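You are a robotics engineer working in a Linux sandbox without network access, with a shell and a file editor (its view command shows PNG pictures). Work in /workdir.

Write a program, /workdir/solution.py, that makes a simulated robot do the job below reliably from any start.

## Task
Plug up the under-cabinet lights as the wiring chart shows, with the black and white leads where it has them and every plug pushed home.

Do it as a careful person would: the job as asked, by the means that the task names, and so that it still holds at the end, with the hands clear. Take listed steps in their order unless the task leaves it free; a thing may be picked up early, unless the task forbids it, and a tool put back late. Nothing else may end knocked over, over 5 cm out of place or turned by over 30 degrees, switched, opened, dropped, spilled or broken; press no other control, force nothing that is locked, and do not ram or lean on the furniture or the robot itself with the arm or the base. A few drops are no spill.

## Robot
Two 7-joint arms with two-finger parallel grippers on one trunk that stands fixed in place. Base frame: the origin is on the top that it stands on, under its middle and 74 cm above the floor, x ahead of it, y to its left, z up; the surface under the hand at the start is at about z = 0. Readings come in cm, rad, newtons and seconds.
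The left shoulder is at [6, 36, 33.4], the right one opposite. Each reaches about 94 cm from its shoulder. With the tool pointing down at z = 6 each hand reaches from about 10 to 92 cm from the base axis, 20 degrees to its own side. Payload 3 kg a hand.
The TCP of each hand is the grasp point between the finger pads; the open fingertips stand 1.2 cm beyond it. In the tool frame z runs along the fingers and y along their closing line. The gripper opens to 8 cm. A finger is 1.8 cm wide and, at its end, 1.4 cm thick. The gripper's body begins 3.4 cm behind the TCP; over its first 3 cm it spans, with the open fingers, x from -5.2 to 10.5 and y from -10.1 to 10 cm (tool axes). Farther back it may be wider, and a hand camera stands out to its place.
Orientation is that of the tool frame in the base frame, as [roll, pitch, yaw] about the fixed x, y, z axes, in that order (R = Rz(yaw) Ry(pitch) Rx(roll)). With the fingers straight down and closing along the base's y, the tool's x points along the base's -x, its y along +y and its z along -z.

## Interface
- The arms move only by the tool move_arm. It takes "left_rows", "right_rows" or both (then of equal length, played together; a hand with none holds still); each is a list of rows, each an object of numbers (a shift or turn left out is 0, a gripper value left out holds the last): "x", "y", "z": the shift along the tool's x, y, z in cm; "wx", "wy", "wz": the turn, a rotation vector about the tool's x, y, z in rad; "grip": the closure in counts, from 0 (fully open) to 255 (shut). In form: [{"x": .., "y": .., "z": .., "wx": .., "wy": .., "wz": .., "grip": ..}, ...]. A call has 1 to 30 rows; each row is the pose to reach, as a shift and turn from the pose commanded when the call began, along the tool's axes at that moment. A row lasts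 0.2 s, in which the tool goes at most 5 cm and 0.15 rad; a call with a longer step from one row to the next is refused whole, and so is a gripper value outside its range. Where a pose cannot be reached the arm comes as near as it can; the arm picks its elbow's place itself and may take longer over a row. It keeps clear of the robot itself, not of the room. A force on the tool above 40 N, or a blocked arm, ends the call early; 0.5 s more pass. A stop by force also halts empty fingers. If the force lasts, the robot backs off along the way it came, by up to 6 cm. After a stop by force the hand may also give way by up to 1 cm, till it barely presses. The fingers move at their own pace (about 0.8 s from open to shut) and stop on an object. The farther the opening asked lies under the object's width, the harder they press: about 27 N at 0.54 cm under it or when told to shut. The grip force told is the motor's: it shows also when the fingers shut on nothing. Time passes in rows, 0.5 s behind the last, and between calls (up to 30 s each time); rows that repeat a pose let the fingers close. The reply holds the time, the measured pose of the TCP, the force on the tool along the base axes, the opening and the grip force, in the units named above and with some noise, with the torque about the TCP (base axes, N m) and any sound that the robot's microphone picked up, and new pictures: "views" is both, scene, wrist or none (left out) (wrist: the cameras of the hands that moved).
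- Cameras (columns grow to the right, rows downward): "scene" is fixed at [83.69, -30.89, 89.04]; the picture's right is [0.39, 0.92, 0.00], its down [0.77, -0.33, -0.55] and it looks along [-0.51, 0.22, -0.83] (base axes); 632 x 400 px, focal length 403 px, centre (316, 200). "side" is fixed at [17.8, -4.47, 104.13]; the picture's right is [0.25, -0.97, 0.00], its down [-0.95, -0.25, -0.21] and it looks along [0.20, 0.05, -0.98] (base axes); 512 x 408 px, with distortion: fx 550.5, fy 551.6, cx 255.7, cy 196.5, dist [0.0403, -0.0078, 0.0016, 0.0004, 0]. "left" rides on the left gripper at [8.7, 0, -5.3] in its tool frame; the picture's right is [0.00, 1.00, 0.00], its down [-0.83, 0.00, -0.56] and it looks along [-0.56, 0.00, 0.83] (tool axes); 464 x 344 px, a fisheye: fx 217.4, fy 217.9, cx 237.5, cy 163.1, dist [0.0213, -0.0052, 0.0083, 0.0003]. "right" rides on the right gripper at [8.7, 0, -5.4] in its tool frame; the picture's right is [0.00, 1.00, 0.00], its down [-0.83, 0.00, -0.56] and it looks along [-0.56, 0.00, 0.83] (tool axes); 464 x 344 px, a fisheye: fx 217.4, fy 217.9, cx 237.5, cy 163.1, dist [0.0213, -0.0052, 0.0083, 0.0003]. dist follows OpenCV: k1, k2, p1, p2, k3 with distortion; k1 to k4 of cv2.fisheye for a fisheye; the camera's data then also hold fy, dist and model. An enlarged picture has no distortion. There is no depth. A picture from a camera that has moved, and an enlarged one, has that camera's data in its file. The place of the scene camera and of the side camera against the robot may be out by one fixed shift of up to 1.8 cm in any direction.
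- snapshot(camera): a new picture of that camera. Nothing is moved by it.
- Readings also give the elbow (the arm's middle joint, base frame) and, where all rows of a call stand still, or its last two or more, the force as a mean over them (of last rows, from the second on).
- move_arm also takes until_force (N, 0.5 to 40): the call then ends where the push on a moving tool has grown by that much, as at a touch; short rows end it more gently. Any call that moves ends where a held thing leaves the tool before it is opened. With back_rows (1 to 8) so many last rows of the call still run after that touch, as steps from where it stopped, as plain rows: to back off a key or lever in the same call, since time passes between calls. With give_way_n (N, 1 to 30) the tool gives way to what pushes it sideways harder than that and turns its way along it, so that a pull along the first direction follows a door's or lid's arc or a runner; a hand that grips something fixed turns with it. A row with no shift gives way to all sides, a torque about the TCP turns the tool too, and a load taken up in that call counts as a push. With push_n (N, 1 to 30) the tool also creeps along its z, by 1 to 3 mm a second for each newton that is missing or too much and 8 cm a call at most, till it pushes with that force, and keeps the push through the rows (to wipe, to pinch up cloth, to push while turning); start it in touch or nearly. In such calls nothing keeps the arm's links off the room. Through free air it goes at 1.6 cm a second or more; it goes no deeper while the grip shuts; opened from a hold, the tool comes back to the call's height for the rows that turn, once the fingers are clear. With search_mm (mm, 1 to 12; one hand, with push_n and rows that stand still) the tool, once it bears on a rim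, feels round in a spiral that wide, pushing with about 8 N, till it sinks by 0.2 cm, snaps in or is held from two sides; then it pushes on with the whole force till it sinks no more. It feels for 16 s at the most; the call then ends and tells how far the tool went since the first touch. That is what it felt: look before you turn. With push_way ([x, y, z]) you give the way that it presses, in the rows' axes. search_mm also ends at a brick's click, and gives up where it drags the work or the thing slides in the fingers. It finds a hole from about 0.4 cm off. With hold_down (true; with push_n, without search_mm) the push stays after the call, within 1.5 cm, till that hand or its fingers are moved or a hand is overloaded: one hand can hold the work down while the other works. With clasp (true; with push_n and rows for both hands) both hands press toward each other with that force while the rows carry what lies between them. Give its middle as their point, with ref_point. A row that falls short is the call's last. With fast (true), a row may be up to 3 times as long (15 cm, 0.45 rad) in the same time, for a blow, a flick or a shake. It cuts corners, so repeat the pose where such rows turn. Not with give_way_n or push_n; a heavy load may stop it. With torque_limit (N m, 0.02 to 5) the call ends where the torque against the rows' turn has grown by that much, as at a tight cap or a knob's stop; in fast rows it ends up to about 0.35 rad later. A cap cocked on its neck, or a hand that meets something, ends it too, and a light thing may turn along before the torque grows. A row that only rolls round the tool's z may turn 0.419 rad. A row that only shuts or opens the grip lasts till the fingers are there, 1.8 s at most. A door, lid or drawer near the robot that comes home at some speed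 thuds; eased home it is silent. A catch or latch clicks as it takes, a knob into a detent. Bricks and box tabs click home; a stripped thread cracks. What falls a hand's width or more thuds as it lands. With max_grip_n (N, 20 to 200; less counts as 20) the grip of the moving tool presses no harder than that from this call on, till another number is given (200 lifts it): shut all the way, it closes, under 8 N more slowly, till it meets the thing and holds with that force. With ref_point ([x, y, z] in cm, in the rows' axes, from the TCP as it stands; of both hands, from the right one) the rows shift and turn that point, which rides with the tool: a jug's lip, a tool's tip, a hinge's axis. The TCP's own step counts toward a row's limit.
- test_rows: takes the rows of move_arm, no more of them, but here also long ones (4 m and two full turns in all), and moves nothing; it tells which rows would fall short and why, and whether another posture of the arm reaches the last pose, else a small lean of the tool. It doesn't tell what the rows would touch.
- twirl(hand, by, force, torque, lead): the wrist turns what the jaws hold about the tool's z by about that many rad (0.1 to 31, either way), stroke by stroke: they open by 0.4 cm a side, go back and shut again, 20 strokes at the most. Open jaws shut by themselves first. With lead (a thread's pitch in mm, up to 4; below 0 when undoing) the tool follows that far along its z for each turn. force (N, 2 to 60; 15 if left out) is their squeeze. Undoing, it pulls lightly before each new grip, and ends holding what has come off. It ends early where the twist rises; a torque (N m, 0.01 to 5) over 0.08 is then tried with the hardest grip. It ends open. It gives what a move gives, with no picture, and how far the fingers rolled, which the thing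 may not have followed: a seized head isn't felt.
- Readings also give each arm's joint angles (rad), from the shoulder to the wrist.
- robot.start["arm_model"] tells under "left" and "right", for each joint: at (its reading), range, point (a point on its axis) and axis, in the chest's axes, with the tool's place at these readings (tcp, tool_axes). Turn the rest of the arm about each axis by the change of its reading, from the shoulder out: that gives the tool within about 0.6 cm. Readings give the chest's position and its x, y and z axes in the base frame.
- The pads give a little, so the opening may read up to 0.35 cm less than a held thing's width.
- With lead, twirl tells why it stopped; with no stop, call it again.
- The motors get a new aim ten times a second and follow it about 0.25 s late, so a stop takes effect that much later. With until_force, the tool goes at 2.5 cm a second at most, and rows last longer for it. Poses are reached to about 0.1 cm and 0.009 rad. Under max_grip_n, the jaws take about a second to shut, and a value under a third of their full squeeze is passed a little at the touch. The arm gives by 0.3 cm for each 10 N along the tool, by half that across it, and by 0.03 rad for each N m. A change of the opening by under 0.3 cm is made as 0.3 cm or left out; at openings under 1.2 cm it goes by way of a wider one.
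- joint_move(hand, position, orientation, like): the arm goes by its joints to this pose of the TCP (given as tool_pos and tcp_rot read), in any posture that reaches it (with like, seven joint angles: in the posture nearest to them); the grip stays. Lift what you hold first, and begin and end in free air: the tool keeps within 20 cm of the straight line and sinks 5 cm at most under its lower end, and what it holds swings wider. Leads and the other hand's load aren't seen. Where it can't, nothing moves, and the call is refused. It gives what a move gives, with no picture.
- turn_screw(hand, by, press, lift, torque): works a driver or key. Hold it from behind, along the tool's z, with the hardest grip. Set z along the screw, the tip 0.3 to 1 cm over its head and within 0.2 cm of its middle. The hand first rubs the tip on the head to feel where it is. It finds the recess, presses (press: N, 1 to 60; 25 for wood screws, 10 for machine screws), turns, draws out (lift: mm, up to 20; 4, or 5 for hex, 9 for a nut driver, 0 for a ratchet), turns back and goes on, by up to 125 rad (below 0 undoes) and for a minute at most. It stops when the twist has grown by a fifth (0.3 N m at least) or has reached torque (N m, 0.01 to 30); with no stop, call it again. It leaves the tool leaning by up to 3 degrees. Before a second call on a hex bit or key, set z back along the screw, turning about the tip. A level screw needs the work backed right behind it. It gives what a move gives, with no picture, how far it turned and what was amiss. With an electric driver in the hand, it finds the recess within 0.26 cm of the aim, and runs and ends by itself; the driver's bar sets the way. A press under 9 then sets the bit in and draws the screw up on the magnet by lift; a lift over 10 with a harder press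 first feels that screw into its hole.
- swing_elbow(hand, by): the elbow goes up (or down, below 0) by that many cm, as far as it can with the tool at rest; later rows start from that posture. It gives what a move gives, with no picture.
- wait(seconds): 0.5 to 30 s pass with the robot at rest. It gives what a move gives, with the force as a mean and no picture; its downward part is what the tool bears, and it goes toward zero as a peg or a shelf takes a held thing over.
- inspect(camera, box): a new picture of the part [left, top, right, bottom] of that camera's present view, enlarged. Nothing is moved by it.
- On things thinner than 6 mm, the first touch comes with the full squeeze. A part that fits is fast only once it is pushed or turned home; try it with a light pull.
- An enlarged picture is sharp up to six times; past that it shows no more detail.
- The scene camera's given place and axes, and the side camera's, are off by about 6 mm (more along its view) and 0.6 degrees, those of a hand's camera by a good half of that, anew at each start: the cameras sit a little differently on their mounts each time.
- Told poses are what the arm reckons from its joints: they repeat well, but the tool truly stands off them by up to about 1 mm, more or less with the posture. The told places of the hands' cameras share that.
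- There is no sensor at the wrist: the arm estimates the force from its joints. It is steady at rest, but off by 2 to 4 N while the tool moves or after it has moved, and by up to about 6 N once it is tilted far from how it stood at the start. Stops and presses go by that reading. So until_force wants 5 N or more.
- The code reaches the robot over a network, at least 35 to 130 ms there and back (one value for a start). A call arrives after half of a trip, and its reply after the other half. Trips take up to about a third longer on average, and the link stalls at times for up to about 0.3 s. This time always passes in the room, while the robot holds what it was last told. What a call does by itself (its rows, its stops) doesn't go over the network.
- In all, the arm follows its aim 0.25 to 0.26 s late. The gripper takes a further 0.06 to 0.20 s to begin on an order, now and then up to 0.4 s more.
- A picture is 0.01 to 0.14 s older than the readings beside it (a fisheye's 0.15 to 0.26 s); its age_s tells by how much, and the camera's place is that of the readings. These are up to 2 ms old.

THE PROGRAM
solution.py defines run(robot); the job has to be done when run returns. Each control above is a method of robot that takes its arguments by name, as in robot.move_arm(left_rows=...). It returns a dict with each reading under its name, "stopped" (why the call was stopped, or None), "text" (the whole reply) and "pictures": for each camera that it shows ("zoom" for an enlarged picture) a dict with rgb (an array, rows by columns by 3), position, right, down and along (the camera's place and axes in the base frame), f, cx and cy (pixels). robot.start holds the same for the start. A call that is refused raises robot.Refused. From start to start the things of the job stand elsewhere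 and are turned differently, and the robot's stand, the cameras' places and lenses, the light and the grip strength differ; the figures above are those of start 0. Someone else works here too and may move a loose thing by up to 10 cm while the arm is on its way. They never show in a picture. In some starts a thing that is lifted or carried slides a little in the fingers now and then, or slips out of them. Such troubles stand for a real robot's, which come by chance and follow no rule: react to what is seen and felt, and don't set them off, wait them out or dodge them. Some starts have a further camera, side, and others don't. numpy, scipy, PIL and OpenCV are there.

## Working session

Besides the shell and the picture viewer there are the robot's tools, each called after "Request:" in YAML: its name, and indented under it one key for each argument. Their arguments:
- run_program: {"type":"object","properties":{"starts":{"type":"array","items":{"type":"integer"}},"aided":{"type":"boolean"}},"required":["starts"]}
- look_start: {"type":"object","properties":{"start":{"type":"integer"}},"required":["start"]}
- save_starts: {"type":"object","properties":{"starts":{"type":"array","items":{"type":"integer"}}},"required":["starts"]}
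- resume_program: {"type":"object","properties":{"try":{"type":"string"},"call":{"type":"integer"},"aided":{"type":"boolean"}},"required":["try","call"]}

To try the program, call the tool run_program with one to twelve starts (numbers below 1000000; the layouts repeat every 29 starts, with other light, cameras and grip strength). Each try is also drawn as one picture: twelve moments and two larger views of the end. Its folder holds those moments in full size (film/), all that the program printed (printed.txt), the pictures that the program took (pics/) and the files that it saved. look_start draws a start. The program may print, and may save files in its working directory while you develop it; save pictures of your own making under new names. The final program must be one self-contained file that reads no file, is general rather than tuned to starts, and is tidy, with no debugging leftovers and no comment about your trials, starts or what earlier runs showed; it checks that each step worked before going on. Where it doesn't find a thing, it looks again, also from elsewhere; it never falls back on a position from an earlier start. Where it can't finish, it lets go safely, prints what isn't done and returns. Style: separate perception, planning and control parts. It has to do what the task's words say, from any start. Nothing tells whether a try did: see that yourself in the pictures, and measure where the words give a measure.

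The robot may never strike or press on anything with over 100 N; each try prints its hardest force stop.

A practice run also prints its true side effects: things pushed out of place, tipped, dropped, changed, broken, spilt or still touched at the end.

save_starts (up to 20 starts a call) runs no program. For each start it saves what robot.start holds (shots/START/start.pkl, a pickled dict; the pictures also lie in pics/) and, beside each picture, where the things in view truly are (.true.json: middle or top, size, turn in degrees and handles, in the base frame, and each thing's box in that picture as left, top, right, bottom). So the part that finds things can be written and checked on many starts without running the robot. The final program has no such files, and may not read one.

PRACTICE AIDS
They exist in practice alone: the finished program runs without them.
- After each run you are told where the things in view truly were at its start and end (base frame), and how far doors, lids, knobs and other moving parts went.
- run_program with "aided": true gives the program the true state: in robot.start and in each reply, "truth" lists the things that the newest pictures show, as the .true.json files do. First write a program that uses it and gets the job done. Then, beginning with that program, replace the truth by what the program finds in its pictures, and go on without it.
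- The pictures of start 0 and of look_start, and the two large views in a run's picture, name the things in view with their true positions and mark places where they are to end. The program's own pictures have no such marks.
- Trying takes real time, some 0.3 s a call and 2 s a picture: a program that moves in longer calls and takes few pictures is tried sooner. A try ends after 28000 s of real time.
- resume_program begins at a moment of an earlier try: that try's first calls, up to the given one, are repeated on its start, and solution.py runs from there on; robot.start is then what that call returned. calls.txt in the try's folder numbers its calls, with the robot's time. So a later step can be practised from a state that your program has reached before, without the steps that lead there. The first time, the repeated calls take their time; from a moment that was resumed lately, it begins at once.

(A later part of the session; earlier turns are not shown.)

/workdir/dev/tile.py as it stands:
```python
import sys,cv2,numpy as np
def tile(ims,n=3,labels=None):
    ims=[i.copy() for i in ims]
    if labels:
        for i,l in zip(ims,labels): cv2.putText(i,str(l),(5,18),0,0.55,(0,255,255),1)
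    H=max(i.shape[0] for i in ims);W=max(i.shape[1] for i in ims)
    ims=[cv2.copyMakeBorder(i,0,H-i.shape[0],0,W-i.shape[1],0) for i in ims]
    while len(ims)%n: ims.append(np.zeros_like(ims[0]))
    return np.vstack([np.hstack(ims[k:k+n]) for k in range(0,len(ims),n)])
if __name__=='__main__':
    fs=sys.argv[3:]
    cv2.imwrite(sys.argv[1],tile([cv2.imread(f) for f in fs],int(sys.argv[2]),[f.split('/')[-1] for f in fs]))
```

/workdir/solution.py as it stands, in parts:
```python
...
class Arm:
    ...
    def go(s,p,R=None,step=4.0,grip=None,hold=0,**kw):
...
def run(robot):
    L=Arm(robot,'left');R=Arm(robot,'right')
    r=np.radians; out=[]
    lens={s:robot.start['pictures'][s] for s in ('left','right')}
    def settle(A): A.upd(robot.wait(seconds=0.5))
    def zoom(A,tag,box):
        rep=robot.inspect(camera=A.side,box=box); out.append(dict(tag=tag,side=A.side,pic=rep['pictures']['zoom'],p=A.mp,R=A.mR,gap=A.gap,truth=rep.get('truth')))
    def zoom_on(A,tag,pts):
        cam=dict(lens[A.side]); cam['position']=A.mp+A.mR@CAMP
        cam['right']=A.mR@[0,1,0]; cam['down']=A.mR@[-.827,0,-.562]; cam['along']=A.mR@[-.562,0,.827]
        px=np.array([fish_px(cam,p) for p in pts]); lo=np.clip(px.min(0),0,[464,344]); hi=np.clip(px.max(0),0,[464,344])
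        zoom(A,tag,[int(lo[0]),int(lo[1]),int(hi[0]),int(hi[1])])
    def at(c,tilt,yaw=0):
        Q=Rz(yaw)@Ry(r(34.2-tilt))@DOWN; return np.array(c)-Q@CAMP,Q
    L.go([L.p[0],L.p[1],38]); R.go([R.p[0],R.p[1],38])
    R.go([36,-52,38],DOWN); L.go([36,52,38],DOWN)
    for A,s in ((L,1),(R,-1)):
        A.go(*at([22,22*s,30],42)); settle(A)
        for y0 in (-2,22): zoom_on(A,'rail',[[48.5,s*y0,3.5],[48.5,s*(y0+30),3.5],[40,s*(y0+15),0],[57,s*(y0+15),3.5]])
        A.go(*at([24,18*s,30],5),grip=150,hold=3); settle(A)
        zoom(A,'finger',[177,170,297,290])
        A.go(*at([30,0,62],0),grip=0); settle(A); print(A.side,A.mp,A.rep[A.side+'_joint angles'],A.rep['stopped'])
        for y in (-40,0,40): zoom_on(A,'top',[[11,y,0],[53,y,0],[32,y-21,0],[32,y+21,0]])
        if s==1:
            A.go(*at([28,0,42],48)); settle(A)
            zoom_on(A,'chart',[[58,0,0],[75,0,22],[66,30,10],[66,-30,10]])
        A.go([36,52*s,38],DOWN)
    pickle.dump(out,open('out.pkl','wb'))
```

Request:
run_program:
  starts: [0,1]
  aided: true

```text
start 0: the program ran to its end; ended at 42 s after 33 calls; force stops 0; side effects: none; picture: runs/010_start0/film.png
truly, at the start (base frame, cm): black lead middle [18.3, 21.7, 0.3]; black plug middle [28.5, 27.3, 0.7], turned -79.0 degrees; black plug middle [29.8, 20.4, 0.7], turned -79.0 degrees; black lead middle [24.9, 7.6, 0.3]; black plug middle [34.4, 14.3, 0.7], turned -73.0 degrees; black plug middle [36.5, 7.6, 0.7], turned -73.0 degrees; white lead middle [32.6, 6.9, 0.3]; white plug middle [43.9, 5.1, 0.7], turned -116.0 degrees; white plug middle [40.8, -1.2, 0.7], turned -116.0 degrees; white lead middle [29.7, -18.8, 0.3]; white plug middle [40.2, -13.6, 0.7], turned -81.0 degrees; white plug middle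 [41.2, -20.6, 0.7], turned -81.0 degrees; white lead middle [32.5, -30.7, 0.3]; white plug middle [43.4, -26.6, 0.7], turned -87.0 degrees; white plug middle [43.7, -33.6, 0.7], turned -87.0 degrees; white lead middle [29.3, -46.1, 0.3]
truly, at the end (base frame, cm): black lead middle [18.3, 21.7, 0.3]; black plug middle [28.5, 27.3, 0.7], turned -79.0 degrees; black plug middle [29.8, 20.4, 0.7], turned -79.0 degrees; black lead middle [24.9, 7.6, 0.3]; black plug middle [34.4, 14.3, 0.7], turned -73.0 degrees; black plug middle [36.5, 7.6, 0.7], turned -73.0 degrees; white lead middle [32.6, 6.9, 0.3]; white plug middle [43.9, 5.1, 0.7], turned -116.0 degrees; white plug middle [40.8, -1.2, 0.7], turned -116.0 degrees; white lead middle [29.7, -18.8, 0.3]; white plug middle [40.2, -13.6, 0.7], turned -81.0 degrees; white plug middle [41.2, -20.6, 0.7], turned -81.0 degrees; white lead middle [32.5, -30.7, 0.3]; white plug middle [43.4, -26.6, 0.7], turned -87.0 degrees; white plug middle [43.7, -33.6, 0.7], turned -87.0 degrees; white lead middle [29.3, -46.1, 0.3]
left [34.18  0.09 52.72] [0.579, -0.03, 0.126, 1.604, 0.414, 2.014, 0.794] None
right [ 3.424e+01 -1.000e-02  5.275e+01] [0.368, -0.03, 0.332, 1.604, 0.421, 2.014, 0.792] None

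start 1: the program ran to its end; ended at 40 s after 33 calls; force stops 0; side effects: none; picture: runs/010_start1/film.png
truly, at the start (base frame, cm): black lead middle [25.9, 27.6, 0.3]; black plug middle [36.8, 31.2, 0.7], turned -89.0 degrees; black plug middle [37.1, 24.3, 0.7], turned -94.0 degrees; black lead middle [31.9, 26.7, 0.4]; black plug middle [43.5, 29.9, 0.7], turned -90.0 degrees; black plug middle [42.3, 22.8, 0.7], turned -88.0 degrees; white lead middle [28.3, 4.8, 0.3]; white plug middle [37.1, 12.3, 0.7], turned -67.0 degrees; white plug middle [39.9, 5.9, 0.7], turned -67.0 degrees; white lead middle [31.4, -5.3, 0.3]; white plug middle [42.9, -4.1, 0.7], turned -101.0 degrees; white plug middle [41.6, -11.0, 0.7], turned -101.0 degrees; white lead middle [32.8, -19.5, 0.3]; white plug middle [43.7, -15.9, 0.7], turned -87.0 degrees; white plug middle [44.0, -22.9, 0.7], turned -91.0 degrees; white lead middle [31.4, -25.3, 0.3]
truly, at the end (base frame, cm): black lead middle [25.9, 27.6, 0.3]; black plug middle [36.8, 31.2, 0.7], turned -89.0 degrees; black plug middle [37.1, 24.3, 0.7], turned -94.0 degrees; black lead middle [31.9, 26.7, 0.4]; black plug middle [43.5, 29.9, 0.7], turned -90.0 degrees; black plug middle [42.3, 22.8, 0.7], turned -88.0 degrees; white lead middle [28.3, 4.8, 0.3]; white plug middle [37.1, 12.3, 0.7], turned -67.0 degrees; white plug middle [39.9, 5.9, 0.7], turned -67.0 degrees; white lead middle [31.4, -5.3, 0.3]; white plug middle [42.9, -4.1, 0.7], turned -101.0 degrees; white plug middle [41.6, -11.0, 0.7], turned -101.0 degrees; white lead middle [32.8, -19.5, 0.3]; white plug middle [43.7, -15.9, 0.7], turned -87.0 degrees; white plug middle [44.0, -22.9, 0.7], turned -91.0 degrees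; white lead middle [31.4, -25.3, 0.3]
left [3.423e+01 1.000e-02 5.267e+01] [0.375, -0.035, 0.325, 1.609, 0.421, 2.009, 0.791] None
right [ 3.417e+01 -2.000e-02  5.272e+01] [0.548, -0.031, 0.154, 1.607, 0.419, 2.011, 0.796] None
```

```bash
cd /workdir; ls runs; python3 - <<'E'
import pickle,cv2,sys,glob
sys.path.insert(0,'dev')
from tile import tile
o=pickle.load(open(glob.glob('runs/*_start1/out.pkl')[0],'rb'))
ims=[cv2.rotate(x['pic']['rgb'][:,:,::-1],cv2.ROTATE_180) for x in o]
cv2.imwrite('dev/t.png',tile([ims[i] for i in (5,4,3,6,1,0,7,8)],4,[o[i]['pic']['f'] for i in (5,4,3,6,1,0,7,8)]))
E
```

```text
003_start0
004_start0
005_start0
006_start0
007_start0
008_start0
009_start0
010_start0
010_start1
```

View /workdir/dev/t.png

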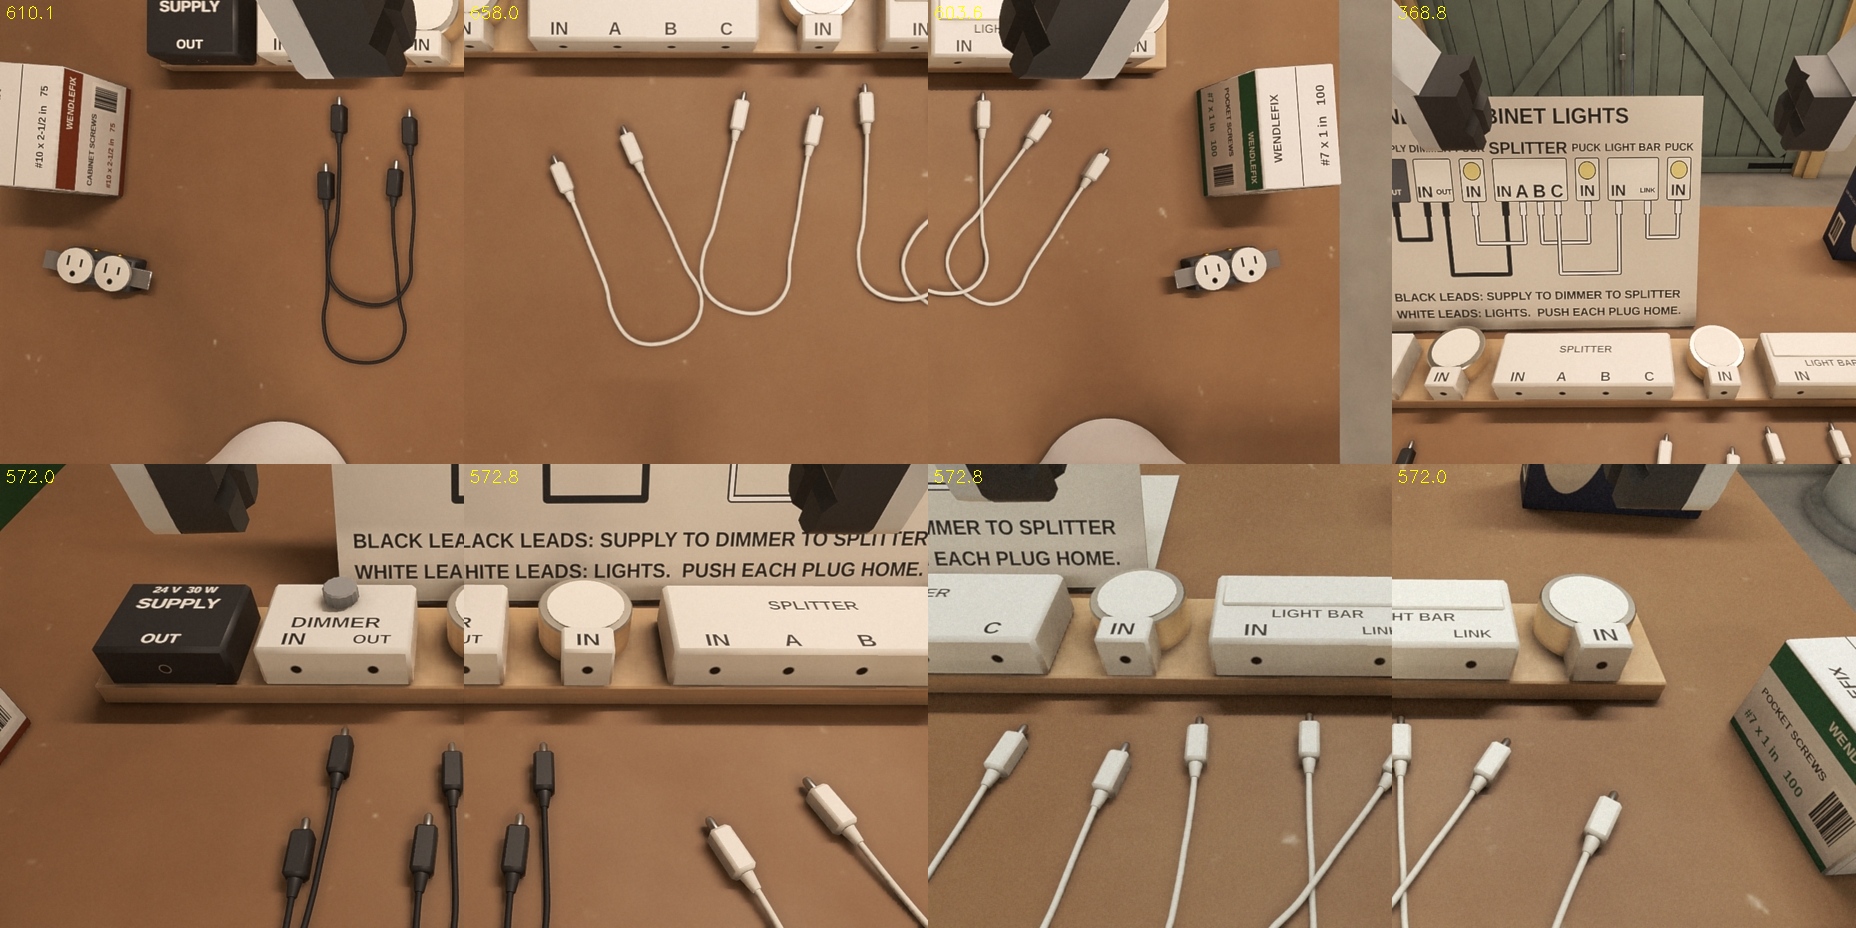

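```bash
cd /workdir; python3 - <<'E'
s=open('solution.py').read()
s=s.replace("at([30,0,62],0)","at([29,0,62],6)").replace("; print(A.side,A.mp,A.rep[A.side+'_joint angles'],A.rep['stopped'])","")
s=s.replace("at([28,0,42],48)","at([28,0,42],54)").replace("[66,30,10],[66,-30,10]]","[66,36,10],[66,-36,10]]")
s=s.replace("        zoom(A,'finger',[177,170,297,290])\n","""        zoom(A,'finger',[177,170,297,290])
        if robot.start['left_tool_pos'][0] in (66.17,62.18):
            for g in (0,70,200,255):
                A.go(A.p,grip=g,hold=5); zoom(A,'finger%d'%g,[177,170,297,290] if g>100 else [280,190,390,300])
""")
open('solution.py','w').write(s)
E
```

```text
(no output)
```

Request:
run_program:
  starts: [2,3,4,5,6,7,8,9,10,11,12,13]
  aided: true

```text
start 2: the program ran to its end; ended at 62 s after 49 calls; force stops 0; side effects: none; picture: runs/011_start2/film.png
truly, at the start (base frame, cm): black lead middle [17.1, 18.2, 0.3]; black plug middle [27.8, 22.6, 0.7], turned -85.0 degrees; black plug middle [28.4, 15.6, 0.7], turned -85.0 degrees; black lead middle [33.0, 9.3, 0.3]; black plug middle [39.7, 18.7, 0.7], turned -56.0 degrees; black plug middle [44.1, 13.3, 0.7], turned -54.0 degrees; white lead middle [32.6, 4.8, 0.3]; white plug middle [43.8, 1.6, 0.7], turned -123.0 degrees; white plug middle [40.0, -4.3, 0.7], turned -123.0 degrees; white lead middle [31.9, -12.6, 0.3]; white plug middle [43.2, -10.2, 0.7], turned -95.0 degrees; white plug middle [42.6, -17.1, 0.7], turned -95.0 degrees; white lead middle [27.0, -31.2, 0.3]; white plug middle [36.8, -25.0, 0.7], turned -75.0 degrees; white plug middle [38.6, -31.7, 0.7], turned -75.0 degrees; white lead middle [24.6, -50.0, 0.3]
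truly, at the end (base frame, cm): black lead middle [17.1, 18.2, 0.3]; black plug middle [27.8, 22.6, 0.7], turned -85.0 degrees; black plug middle [28.4, 15.6, 0.7], turned -85.0 degrees; black lead middle [33.0, 9.3, 0.3]; black plug middle [39.7, 18.7, 0.7], turned -56.0 degrees; black plug middle [44.1, 13.3, 0.7], turned -54.0 degrees; white lead middle [32.6, 4.8, 0.3]; white plug middle [43.8, 1.6, 0.7], turned -123.0 degrees; white plug middle [40.0, -4.3, 0.7], turned -123.0 degrees; white lead middle [31.9, -12.6, 0.3]; white plug middle [43.2, -10.2, 0.7], turned -95.0 degrees; white plug middle [42.6, -17.1, 0.7], turned -95.0 degrees; white lead middle [27.0, -31.2, 0.3]; white plug middle [36.8, -25.0, 0.7], turned -75.0 degrees; white plug middle [38.6, -31.7, 0.7], turned -75.0 degrees; white lead middle [24.6, -50.0, 0.3]

start 3: the program ran to its end; ended at 58 s after 49 calls; force stops 0; side effects: none; picture: runs/011_start3/film.png
truly, at the start (base frame, cm): black lead middle [25.8, 45.7, 0.3]; black plug middle [37.5, 44.6, 0.7], turned -114.0 degrees; black plug middle [34.6, 38.2, 0.7], turned -114.0 degrees; black lead middle [31.4, 26.1, 0.3]; black plug middle [41.8, 31.1, 0.7], turned -82.0 degrees; black plug middle [42.8, 24.2, 0.7], turned -82.0 degrees; white lead middle [28.3, 10.1, 0.3]; white plug middle [39.6, 13.9, 0.7], turned -87.0 degrees; white plug middle [39.1, 6.9, 0.7], turned -90.0 degrees; white lead middle [24.3, 2.1, 0.4]; white plug middle [36.0, 2.6, 0.7], turned -101.0 degrees; white plug middle [34.0, -3.9, 0.7], turned -108.0 degrees; white lead middle [21.8, -15.9, 0.3]; white plug middle [31.9, -10.2, 0.7], turned -78.0 degrees; white plug middle [33.3, -17.1, 0.7], turned -78.0 degrees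; white lead middle [29.9, -32.1, 0.3]
truly, at the end (base frame, cm): black lead middle [25.8, 45.7, 0.3]; black plug middle [37.5, 44.6, 0.7], turned -114.0 degrees; black plug middle [34.6, 38.2, 0.7], turned -114.0 degrees; black lead middle [31.4, 26.1, 0.3]; black plug middle [41.8, 31.1, 0.7], turned -82.0 degrees; black plug middle [42.8, 24.2, 0.7], turned -82.0 degrees; white lead middle [28.3, 10.1, 0.3]; white plug middle [39.6, 13.9, 0.7], turned -87.0 degrees; white plug middle [39.1, 6.9, 0.7], turned -90.0 degrees; white lead middle [24.3, 2.1, 0.4]; white plug middle [36.0, 2.6, 0.7], turned -101.0 degrees; white plug middle [34.0, -3.9, 0.7], turned -108.0 degrees; white lead middle [21.8, -15.9, 0.3]; white plug middle [31.9, -10.2, 0.7], turned -78.0 degrees; white plug middle [33.3, -17.1, 0.7], turned -78.0 degrees; white lead middle [29.9, -32.1, 0.3]

start 4: the program ran to its end; ended at 39 s after 33 calls; force stops 0; side effects: none; picture: runs/011_start4/film.png
truly, at the start (base frame, cm): black lead middle [28.8, 43.9, 0.3]; black plug middle [40.4, 42.6, 0.7], turned -114.0 degrees; black plug middle [37.5, 36.2, 0.7], turned -114.0 degrees; black lead middle [25.6, 31.1, 0.3]; black plug middle [36.9, 28.4, 0.7], turned -121.0 degrees; black plug middle [33.3, 22.4, 0.7], turned -121.0 degrees; white lead middle [31.5, 13.4, 0.3]; white plug middle [42.6, 16.9, 0.7], turned -90.0 degrees; white plug middle [42.6, 9.9, 0.7], turned -90.0 degrees; white lead middle [31.7, -10.1, 0.4]; white plug middle [41.1, -3.1, 0.7], turned -70.0 degrees; white plug middle [43.1, -9.7, 0.7], turned -75.0 degrees; white lead middle [31.8, -18.8, 0.3]; white plug middle [43.1, -16.1, 0.7], turned -94.0 degrees; white plug middle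 [42.5, -23.1, 0.7], turned -95.0 degrees; white lead middle [28.7, -36.1, 0.3]
truly, at the end (base frame, cm): black lead middle [28.8, 43.9, 0.3]; black plug middle [40.4, 42.6, 0.7], turned -114.0 degrees; black plug middle [37.5, 36.2, 0.7], turned -114.0 degrees; black lead middle [25.6, 31.1, 0.3]; black plug middle [36.9, 28.4, 0.7], turned -121.0 degrees; black plug middle [33.3, 22.4, 0.7], turned -121.0 degrees; white lead middle [31.5, 13.4, 0.3]; white plug middle [42.6, 16.9, 0.7], turned -90.0 degrees; white plug middle [42.6, 9.9, 0.7], turned -90.0 degrees; white lead middle [31.7, -10.1, 0.4]; white plug middle [41.1, -3.1, 0.7], turned -70.0 degrees; white plug middle [43.1, -9.7, 0.7], turned -75.0 degrees; white lead middle [31.8, -18.8, 0.3]; white plug middle [43.1, -16.1, 0.7], turned -94.0 degrees; white plug middle [42.5, -23.1, 0.7], turned -95.0 degrees; white lead middle [28.7, -36.1, 0.3]

start 5: the program ran to its end; ended at 41 s after 33 calls; force stops 0; side effects: none; picture: runs/011_start5/film.png
truly, at the start (base frame, cm): black lead middle [25.0, 42.1, 0.3]; black plug middle [36.0, 38.3, 0.7], turned -127.0 degrees; black plug middle [31.8, 32.7, 0.7], turned -127.0 degrees; black lead middle [32.5, 11.0, 0.3]; black plug middle [42.6, 16.8, 0.7], turned -77.0 degrees; black plug middle [44.0, 10.0, 0.7], turned -80.0 degrees; white lead middle [24.1, 6.2, 0.4]; white plug middle [34.8, 11.5, 0.7], turned -79.0 degrees; white plug middle [35.2, 4.6, 0.7], turned -77.0 degrees; white lead middle [28.9, 1.2, 0.3]; white plug middle [39.9, -0.1, 0.7], turned -117.0 degrees; white plug middle [37.9, -7.0, 0.7], turned -121.0 degrees; white lead middle [23.9, -21.0, 0.3]; white plug middle [31.6, -12.2,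 0.7], turned -59.0 degrees; white plug middle [35.2, -18.2, 0.7], turned -59.0 degrees; white lead middle [32.7, -34.2, 0.3]
truly, at the end (base frame, cm): black lead middle [25.0, 42.1, 0.3]; black plug middle [36.0, 38.3, 0.7], turned -127.0 degrees; black plug middle [31.8, 32.7, 0.7], turned -127.0 degrees; black lead middle [32.5, 11.0, 0.3]; black plug middle [42.6, 16.8, 0.7], turned -77.0 degrees; black plug middle [44.0, 10.0, 0.7], turned -80.0 degrees; white lead middle [24.1, 6.2, 0.4]; white plug middle [34.8, 11.5, 0.7], turned -79.0 degrees; white plug middle [35.2, 4.6, 0.7], turned -77.0 degrees; white lead middle [28.9, 1.2, 0.3]; white plug middle [39.9, -0.1, 0.7], turned -117.0 degrees; white plug middle [37.9, -7.0, 0.7], turned -121.0 degrees; white lead middle [23.9, -21.0, 0.3]; white plug middle [31.6, -12.2, 0.7], turned -59.0 degrees; white plug middle [35.2, -18.2, 0.7], turned -59.0 degrees; white lead middle [32.7, -34.2, 0.3]

start 6: the program ran to its end; ended at 41 s after 33 calls; force stops 0; side effects: none; picture: runs/011_start6/film.png
truly, at the start (base frame, cm): black lead middle [28.5, 42.4, 0.3]; black plug middle [39.8, 44.8, 0.7], turned -96.0 degrees; black plug middle [39.1, 37.8, 0.7], turned -96.0 degrees; black lead middle [31.2, 28.1, 0.3]; black plug middle [41.9, 32.8, 0.7], turned -84.0 degrees; black plug middle [42.6, 25.8, 0.7], turned -84.0 degrees; white lead middle [25.4, 16.9, 0.3]; white plug middle [37.0, 15.7, 0.7], turned -114.0 degrees; white plug middle [34.2, 9.3, 0.7], turned -114.0 degrees; white lead middle [24.5, 2.0, 0.3]; white plug middle [35.7, 5.1, 0.7], turned -92.0 degrees; white plug middle [35.4, -1.9, 0.7], turned -92.0 degrees; white lead middle [32.0, -6.0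, 0.3]; white plug middle [44.1, -5.3, 0.7], turned -114.0 degrees; white plug middle [41.2, -11.6, 0.7], turned -114.0 degrees; white lead middle [27.8, -30.3, 0.3]
truly, at the end (base frame, cm): black lead middle [28.5, 42.4, 0.3]; black plug middle [39.8, 44.8, 0.7], turned -96.0 degrees; black plug middle [39.1, 37.8, 0.7], turned -96.0 degrees; black lead middle [31.2, 28.1, 0.3]; black plug middle [41.9, 32.8, 0.7], turned -84.0 degrees; black plug middle [42.6, 25.8, 0.7], turned -84.0 degrees; white lead middle [25.4, 16.9, 0.3]; white plug middle [37.0, 15.7, 0.7], turned -114.0 degrees; white plug middle [34.2, 9.3, 0.7], turned -114.0 degrees; white lead middle [24.5, 2.0, 0.3]; white plug middle [35.7, 5.1, 0.7], turned -92.0 degrees; white plug middle [35.4, -1.9, 0.7], turned -92.0 degrees; white lead middle [32.0, -6.0, 0.3]; white plug middle [44.1, -5.3, 0.7], turned -114.0 degrees; white plug middle [41.2, -11.6, 0.7], turned -114.0 degrees; white lead middle [27.8, -30.3, 0.3]

start 7: the program ran to its end; ended at 41 s after 33 calls; force stops 0; side effects: none; picture: runs/011_start7/film.png
truly, at the start (base frame, cm): black lead middle [31.5, 44.6, 0.3]; black plug middle [42.4, 48.7, 0.7], turned -87.0 degrees; black plug middle [42.8, 41.7, 0.7], turned -87.0 degrees; black lead middle [30.1, 23.2, 0.3]; black plug middle [38.6, 31.1, 0.7], turned -65.0 degrees; black plug middle [41.6, 24.7, 0.7], turned -65.0 degrees; white lead middle [27.9, 12.3, 0.4]; white plug middle [38.2, 17.6, 0.7], turned -80.0 degrees; white plug middle [39.5, 10.7, 0.7], turned -80.0 degrees; white lead middle [26.4, 4.1, 0.3]; white plug middle [38.0, 4.8, 0.7], turned -104.0 degrees; white plug middle [36.3, -2.0, 0.7], turned -104.0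 degrees; white lead middle [23.2, -12.9, 0.3]; white plug middle [34.1, -8.7, 0.7], turned -87.0 degrees; white plug middle [34.5, -15.7, 0.7], turned -87.0 degrees; white lead middle [27.2, -21.8, 0.3]
truly, at the end (base frame, cm): black lead middle [31.5, 44.6, 0.3]; black plug middle [42.4, 48.7, 0.7], turned -87.0 degrees; black plug middle [42.8, 41.7, 0.7], turned -87.0 degrees; black lead middle [30.1, 23.2, 0.3]; black plug middle [38.6, 31.1, 0.7], turned -65.0 degrees; black plug middle [41.6, 24.7, 0.7], turned -65.0 degrees; white lead middle [27.9, 12.3, 0.4]; white plug middle [38.2, 17.6, 0.7], turned -80.0 degrees; white plug middle [39.5, 10.7, 0.7], turned -80.0 degrees; white lead middle [26.4, 4.1, 0.3]; white plug middle [38.0, 4.8, 0.7], turned -104.0 degrees; white plug middle [36.3, -2.0, 0.7], turned -104.0 degrees; white lead middle [23.2, -12.9, 0.3]; white plug middle [34.1, -8.7, 0.7], turned -87.0 degrees; white plug middle [34.5, -15.7, 0.7], turned -87.0 degrees; white lead middle [27.2, -21.8, 0.3]

start 8: the program ran to its end; ended at 39 s after 33 calls; force stops 0; side effects: none; picture: runs/011_start8/film.png
truly, at the start (base frame, cm): black lead middle [29.1, 29.7, 0.5]; black plug middle [35.4, 39.2, 0.7], turned -56.0 degrees; black plug middle [39.9, 34.1, 0.7], turned -51.0 degrees; black lead middle [30.8, 25.0, 0.3]; black plug middle [42.4, 26.6, 0.7], turned -98.0 degrees; black plug middle [41.1, 19.7, 0.7], turned -100.0 degrees; white lead middle [27.8, 11.3, 0.3]; white plug middle [39.3, 12.9, 0.7], turned -100.0 degrees; white plug middle [38.1, 6.0, 0.7], turned -100.0 degrees; white lead middle [27.7, -0.6, 0.3]; white plug middle [39.3, -1.6, 0.7], turned -113.0 degrees; white plug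 middle [36.6, -8.1, 0.7], turned -113.0 degrees; white lead middle [31.1, -12.3, 0.3]; white plug middle [42.4, -15.0, 0.7], turned -121.0 degrees; white plug middle [38.8, -21.0, 0.7], turned -121.0 degrees; white lead middle [29.8, -31.5, 0.3]
truly, at the end (base frame, cm): black lead middle [29.1, 29.7, 0.5]; black plug middle [35.4, 39.2, 0.7], turned -56.0 degrees; black plug middle [39.9, 34.1, 0.7], turned -51.0 degrees; black lead middle [30.8, 25.0, 0.3]; black plug middle [42.4, 26.6, 0.7], turned -98.0 degrees; black plug middle [41.1, 19.7, 0.7], turned -100.0 degrees; white lead middle [27.8, 11.3, 0.3]; white plug middle [39.3, 12.9, 0.7], turned -100.0 degrees; white plug middle [38.1, 6.0, 0.7], turned -100.0 degrees; white lead middle [27.7, -0.6, 0.3]; white plug middle [39.3, -1.6, 0.7], turned -113.0 degrees; white plug middle [36.6, -8.1, 0.7], turned -113.0 degrees; white lead middle [31.1, -12.3, 0.3]; white plug middle [42.4, -15.0, 0.7], turned -121.0 degrees; white plug middle [38.8, -21.0, 0.7], turned -121.0 degrees; white lead middle [29.8, -31.5, 0.3]

start 9: the program ran to its end; ended at 42 s after 33 calls; force stops 0; side effects: none; picture: runs/011_start9/film.png
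truly, at the start (base frame, cm): black lead middle [24.5, 43.2, 0.3]; black plug middle [34.8, 48.5, 0.7], turned -80.0 degrees; black plug middle [36.0, 41.6, 0.7], turned -80.0 degrees; black lead middle [31.7, 29.9, 0.3]; black plug middle [43.3, 29.6, 0.7], turned -109.0 degrees; black plug middle [41.0, 23.0, 0.7], turned -109.0 degrees; white lead middle [27.8, 10.8, 0.3]; white plug middle [37.9, 16.6, 0.7], turned -78.0 degrees; white plug middle [39.4, 9.7, 0.7], turned -78.0 degrees; white lead middle [31.1, -0.4, 0.3]; white plug middle [41.7, 4.4, 0.7], turned -83.0 degrees; white plug middle [42.5, -2.6, 0.7], turned -83.0 degrees; white lead middle [25.2, -11.5, 0.3]; white plug middle [36.8, -10.1, 0.7], turned -101.0 degrees; white plug middle [35.5, -17.0, 0.7], turned -101.0 degrees; white lead middle [28.6, -34.4, 0.3]
truly, at the end (base frame, cm): black lead middle [24.5, 43.2, 0.3]; black plug middle [34.8, 48.5, 0.7], turned -80.0 degrees; black plug middle [36.0, 41.6, 0.7], turned -80.0 degrees; black lead middle [31.7, 29.9, 0.3]; black plug middle [43.3, 29.6, 0.7], turned -109.0 degrees; black plug middle [41.0, 23.0, 0.7], turned -109.0 degrees; white lead middle [27.8, 10.8, 0.3]; white plug middle [37.9, 16.6, 0.7], turned -78.0 degrees; white plug middle [39.4, 9.7, 0.7], turned -78.0 degrees; white lead middle [31.1, -0.4, 0.3]; white plug middle [41.7, 4.4, 0.7], turned -83.0 degrees; white plug middle [42.5, -2.6, 0.7], turned -83.0 degrees; white lead middle [25.2, -11.5, 0.3]; white plug middle [36.8, -10.1, 0.7], turned -101.0 degrees; white plug middle [35.5, -17.0, 0.7], turned -101.0 degrees; white lead middle [28.6, -34.4, 0.3]

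start 10: the program ran to its end; ended at 38 s after 33 calls; force stops 0; side effects: none; picture: runs/011_start10/film.png
truly, at the start (base frame, cm): black lead middle [24.2, 37.6, 0.3]; black plug middle [35.2, 41.2, 0.7], turned -90.0 degrees; black plug middle [35.3, 34.2, 0.7], turned -90.0 degrees; black lead middle [28.3, 20.7, 0.3]; black plug middle [39.6, 23.5, 0.7], turned -94.0 degrees; black plug middle [39.1, 16.5, 0.7], turned -94.0 degrees; white lead middle [29.1, 6.8, 0.3]; white plug middle [39.5, 11.8, 0.7], turned -82.0 degrees; white plug middle [40.5, 4.9, 0.7], turned -82.0 degrees; white lead middle [28.6, -3.2, 0.3]; white plug middle [40.0, -1.0, 0.7], turned -97.0 degrees; white plug middle [39.2, -8.0, 0.7], turned -97.0 degrees; white lead middle [24.0, -14.2, 0.3]; white plug middle [35.6, -13.5, 0.7], turned -104.0 degrees; white plug middle [33.9, -20.3, 0.7], turned -104.0 degrees; white lead middle [26.4, -34.5, 0.3]
truly, at the end (base frame, cm): black lead middle [24.2, 37.6, 0.3]; black plug middle [35.2, 41.2, 0.7], turned -90.0 degrees; black plug middle [35.3, 34.2, 0.7], turned -90.0 degrees; black lead middle [28.3, 20.7, 0.3]; black plug middle [39.6, 23.5, 0.7], turned -94.0 degrees; black plug middle [39.1, 16.5, 0.7], turned -94.0 degrees; white lead middle [29.1, 6.8, 0.3]; white plug middle [39.5, 11.8, 0.7], turned -82.0 degrees; white plug middle [40.5, 4.9, 0.7], turned -82.0 degrees; white lead middle [28.6, -3.2, 0.3]; white plug middle [40.0, -1.0, 0.7], turned -97.0 degrees; white plug middle [39.2, -8.0, 0.7], turned -97.0 degrees; white lead middle [24.0, -14.2, 0.3]; white plug middle [35.6, -13.5, 0.7], turned -104.0 degrees; white plug middle [33.9, -20.3, 0.7], turned -104.0 degrees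; white lead middle [26.4, -34.5, 0.3]

start 11: the program ran to its end; ended at 40 s after 33 calls; force stops 0; side effects: none; picture: runs/011_start11/film.png
truly, at the start (base frame, cm): black lead middle [27.3, 27.8, 0.3]; black plug middle [39.0, 27.7, 0.7], turned -108.0 degrees; black plug middle [36.8, 21.1, 0.7], turned -108.0 degrees; black lead middle [29.4, 1.6, 0.4]; black plug middle [39.8, 7.0, 0.7], turned -79.0 degrees; black plug middle [40.8, 0.1, 0.7], turned -82.0 degrees; white lead middle [26.0, -4.7, 0.3]; white plug middle [37.5, -6.6, 0.7], turned -115.0 degrees; white plug middle [34.4, -12.8, 0.7], turned -117.0 degrees; white lead middle [31.4, -16.3, 0.4]; white plug middle [41.5, -13.0, 0.7], turned -81.0 degrees; white plug middle [42.6, -19.9, 0.7], turned -81.0 degrees; white lead middle [24.7, -25.4, 0.3]; white plug middle [36.2, -26.6, 0.7], turned -113.0 degrees; white plug middle [33.5, -33.1, 0.7], turned -113.0 degrees; white lead middle [33.3, -36.0, 0.3]
truly, at the end (base frame, cm): black lead middle [27.3, 27.8, 0.3]; black plug middle [39.0, 27.7, 0.7], turned -108.0 degrees; black plug middle [36.8, 21.1, 0.7], turned -108.0 degrees; black lead middle [29.4, 1.6, 0.4]; black plug middle [39.8, 7.0, 0.7], turned -79.0 degrees; black plug middle [40.8, 0.1, 0.7], turned -82.0 degrees; white lead middle [26.0, -4.7, 0.3]; white plug middle [37.5, -6.6, 0.7], turned -115.0 degrees; white plug middle [34.4, -12.8, 0.7], turned -117.0 degrees; white lead middle [31.4, -16.3, 0.4]; white plug middle [41.5, -13.0, 0.7], turned -81.0 degrees; white plug middle [42.6, -19.9, 0.7], turned -81.0 degrees; white lead middle [24.7, -25.4, 0.3]; white plug middle [36.2, -26.6, 0.7], turned -113.0 degrees; white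 plug middle [33.5, -33.1, 0.7], turned -113.0 degrees; white lead middle [33.3, -36.0, 0.3]

start 12: the program ran to its end; ended at 39 s after 33 calls; force stops 0; side effects: none; picture: runs/011_start12/film.png
truly, at the start (base frame, cm): black lead middle [23.7, 35.7, 0.3]; black plug middle [33.9, 41.2, 0.7], turned -79.0 degrees; black plug middle [35.2, 34.3, 0.7], turned -79.0 degrees; black lead middle [24.2, 23.7, 0.3]; black plug middle [35.7, 25.3, 0.7], turned -100.0 degrees; black plug middle [34.5, 18.4, 0.7], turned -100.0 degrees; white lead middle [28.2, 6.0, 0.3]; white plug middle [37.6, 12.7, 0.7], turned -71.0 degrees; white plug middle [39.8, 6.2, 0.7], turned -77.0 degrees; white lead middle [27.3, -0.3, 0.4]; white plug middle [38.9, 1.0, 0.7], turned -100.0 degrees; white plug middle [37.3, -5.8, 0.7], turned -104.0 degrees; white lead middle [28.7, -10.4, 0.3]; white plug middle [40.3, -11.2, 0.7], turned -111.0 degrees; white plug middle [37.7, -17.7, 0.7], turned -111.0 degrees; white lead middle [32.2, -37.1, 0.3]
truly, at the end (base frame, cm): black lead middle [23.7, 35.7, 0.3]; black plug middle [33.9, 41.2, 0.7], turned -79.0 degrees; black plug middle [35.2, 34.3, 0.7], turned -79.0 degrees; black lead middle [24.2, 23.7, 0.3]; black plug middle [35.7, 25.3, 0.7], turned -100.0 degrees; black plug middle [34.5, 18.4, 0.7], turned -100.0 degrees; white lead middle [28.2, 6.0, 0.3]; white plug middle [37.6, 12.7, 0.7], turned -71.0 degrees; white plug middle [39.8, 6.2, 0.7], turned -77.0 degrees; white lead middle [27.3, -0.3, 0.4]; white plug middle [38.9, 1.0, 0.7], turned -100.0 degrees; white plug middle [37.3, -5.8, 0.7], turned -104.0 degrees; white lead middle [28.7, -10.4, 0.3]; white plug middle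 [40.3, -11.2, 0.7], turned -111.0 degrees; white plug middle [37.7, -17.7, 0.7], turned -111.0 degrees; white lead middle [32.2, -37.1, 0.3]

start 13: the program ran to its end; ended at 39 s after 33 calls; force stops 0; side effects: none; picture: runs/011_start13/film.png
truly, at the start (base frame, cm): black lead middle [23.9, 39.7, 0.3]; black plug middle [34.9, 43.4, 0.7], turned -89.0 degrees; black plug middle [35.0, 36.3, 0.7], turned -89.0 degrees; black lead middle [26.7, 20.4, 0.3]; black plug middle [34.8, 28.7, 0.7], turned -62.0 degrees; black plug middle [38.2, 22.5, 0.7], turned -62.0 degrees; white lead middle [26.3, 8.3, 0.3]; white plug middle [35.7, 15.2, 0.7], turned -71.0 degrees; white plug middle [37.9, 8.6, 0.7], turned -72.0 degrees; white lead middle [29.1, 2.2, 0.3]; white plug middle [40.6, 2.2, 0.7], turned -103.0 degrees; white plug middle [38.6, -4.4, 0.7], turned -106.0 degrees; white lead middle [20.4, -4.6, 0.3]; white plug middle [31.4, -0.8, 0.7], turned -90.0 degrees; white plug middle [31.6, -7.8, 0.7], turned -88.0 degrees; white lead middle [29.0, -26.7, 0.3]
truly, at the end (base frame, cm): black lead middle [23.9, 39.7, 0.3]; black plug middle [34.9, 43.4, 0.7], turned -89.0 degrees; black plug middle [35.0, 36.3, 0.7], turned -89.0 degrees; black lead middle [26.7, 20.4, 0.3]; black plug middle [34.8, 28.7, 0.7], turned -62.0 degrees; black plug middle [38.2, 22.5, 0.7], turned -62.0 degrees; white lead middle [26.3, 8.3, 0.3]; white plug middle [35.7, 15.2, 0.7], turned -71.0 degrees; white plug middle [37.9, 8.6, 0.7], turned -72.0 degrees; white lead middle [29.1, 2.2, 0.3]; white plug middle [40.6, 2.2, 0.7], turned -103.0 degrees; white plug middle [38.6, -4.4, 0.7], turned -106.0 degrees; white lead middle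 [20.4, -4.6, 0.3]; white plug middle [31.4, -0.8, 0.7], turned -90.0 degrees; white plug middle [31.6, -7.8, 0.7], turned -88.0 degrees; white lead middle [29.0, -26.7, 0.3]
```

```bash
cd /workdir
python3 - <<'E'
import pickle,cv2,sys,glob
sys.path.insert(0,'dev')
from tile import tile
ims=[]
for i in range(2,14):
    o=pickle.load(open(f'runs/011_start{i}/out.pkl','rb'))
    ims+=[cv2.rotate(x['pic']['rgb'][:,:,::-1],cv2.ROTATE_180)[90:380] for x in o if x['tag']=='chart']
cv2.imwrite('dev/t.png',tile(ims,4,range(2,14)))
E
```

```text
(no output)
```

View /workdir/dev/t.png

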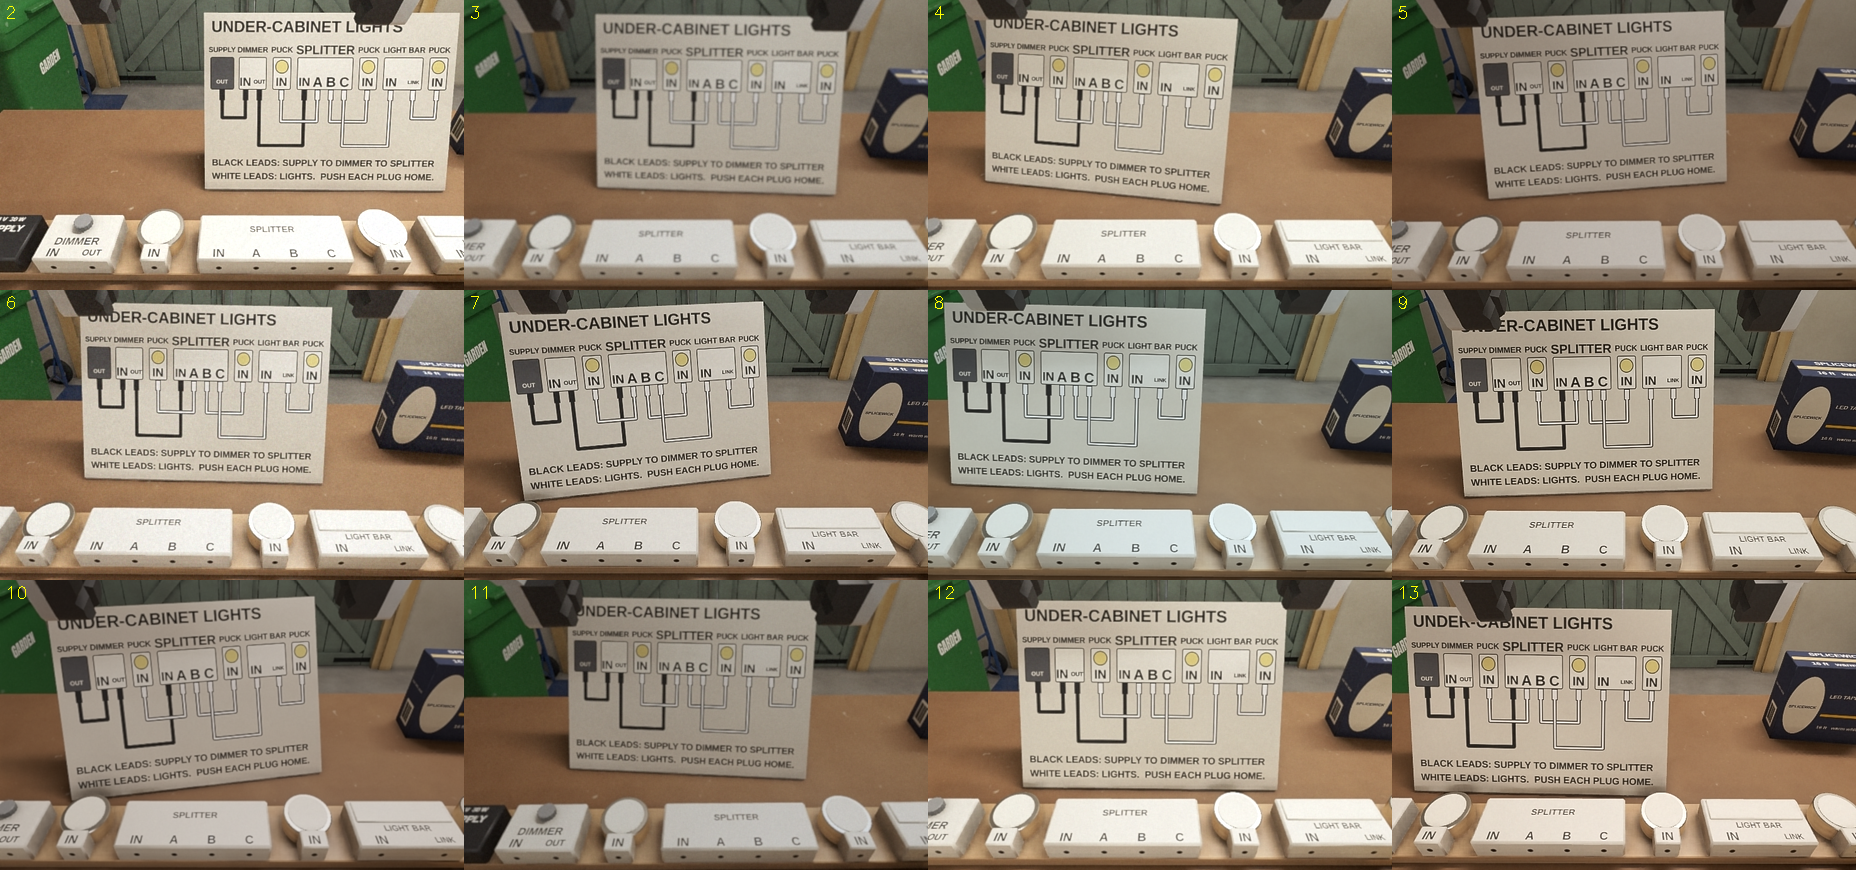

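```bash
cd /workdir; python3 - <<'E'
import pickle,cv2,sys,glob,numpy as np
sys.path.insert(0,'dev')
from tile import tile
ims=[];lab=[]
g=lambda im: np.clip((im[:,:,::-1]/255.)**0.6*280,0,255).astype(np.uint8)
o=pickle.load(open(f'runs/011_start2/out.pkl','rb'))
for x in o:
    if x['tag'].startswith('finger') and x['side']=='left': ims.append(g(x['pic']['rgb'])); lab.append((x['gap'],x['pic']['f'],x['pic']['cx'],x['pic']['cy']))
for i in (3,8,11):
    o=pickle.load(open(f'runs/011_start{i}/out.pkl','rb'))
    for x in o:
        if x['tag']=='finger' and x['side']=='right': ims.append(g(x['pic']['rgb'])); lab.append((i,x['gap']))
cv2.imwrite('dev/t.png',tile(ims,4,lab))
E
```

```text
(no output)
```

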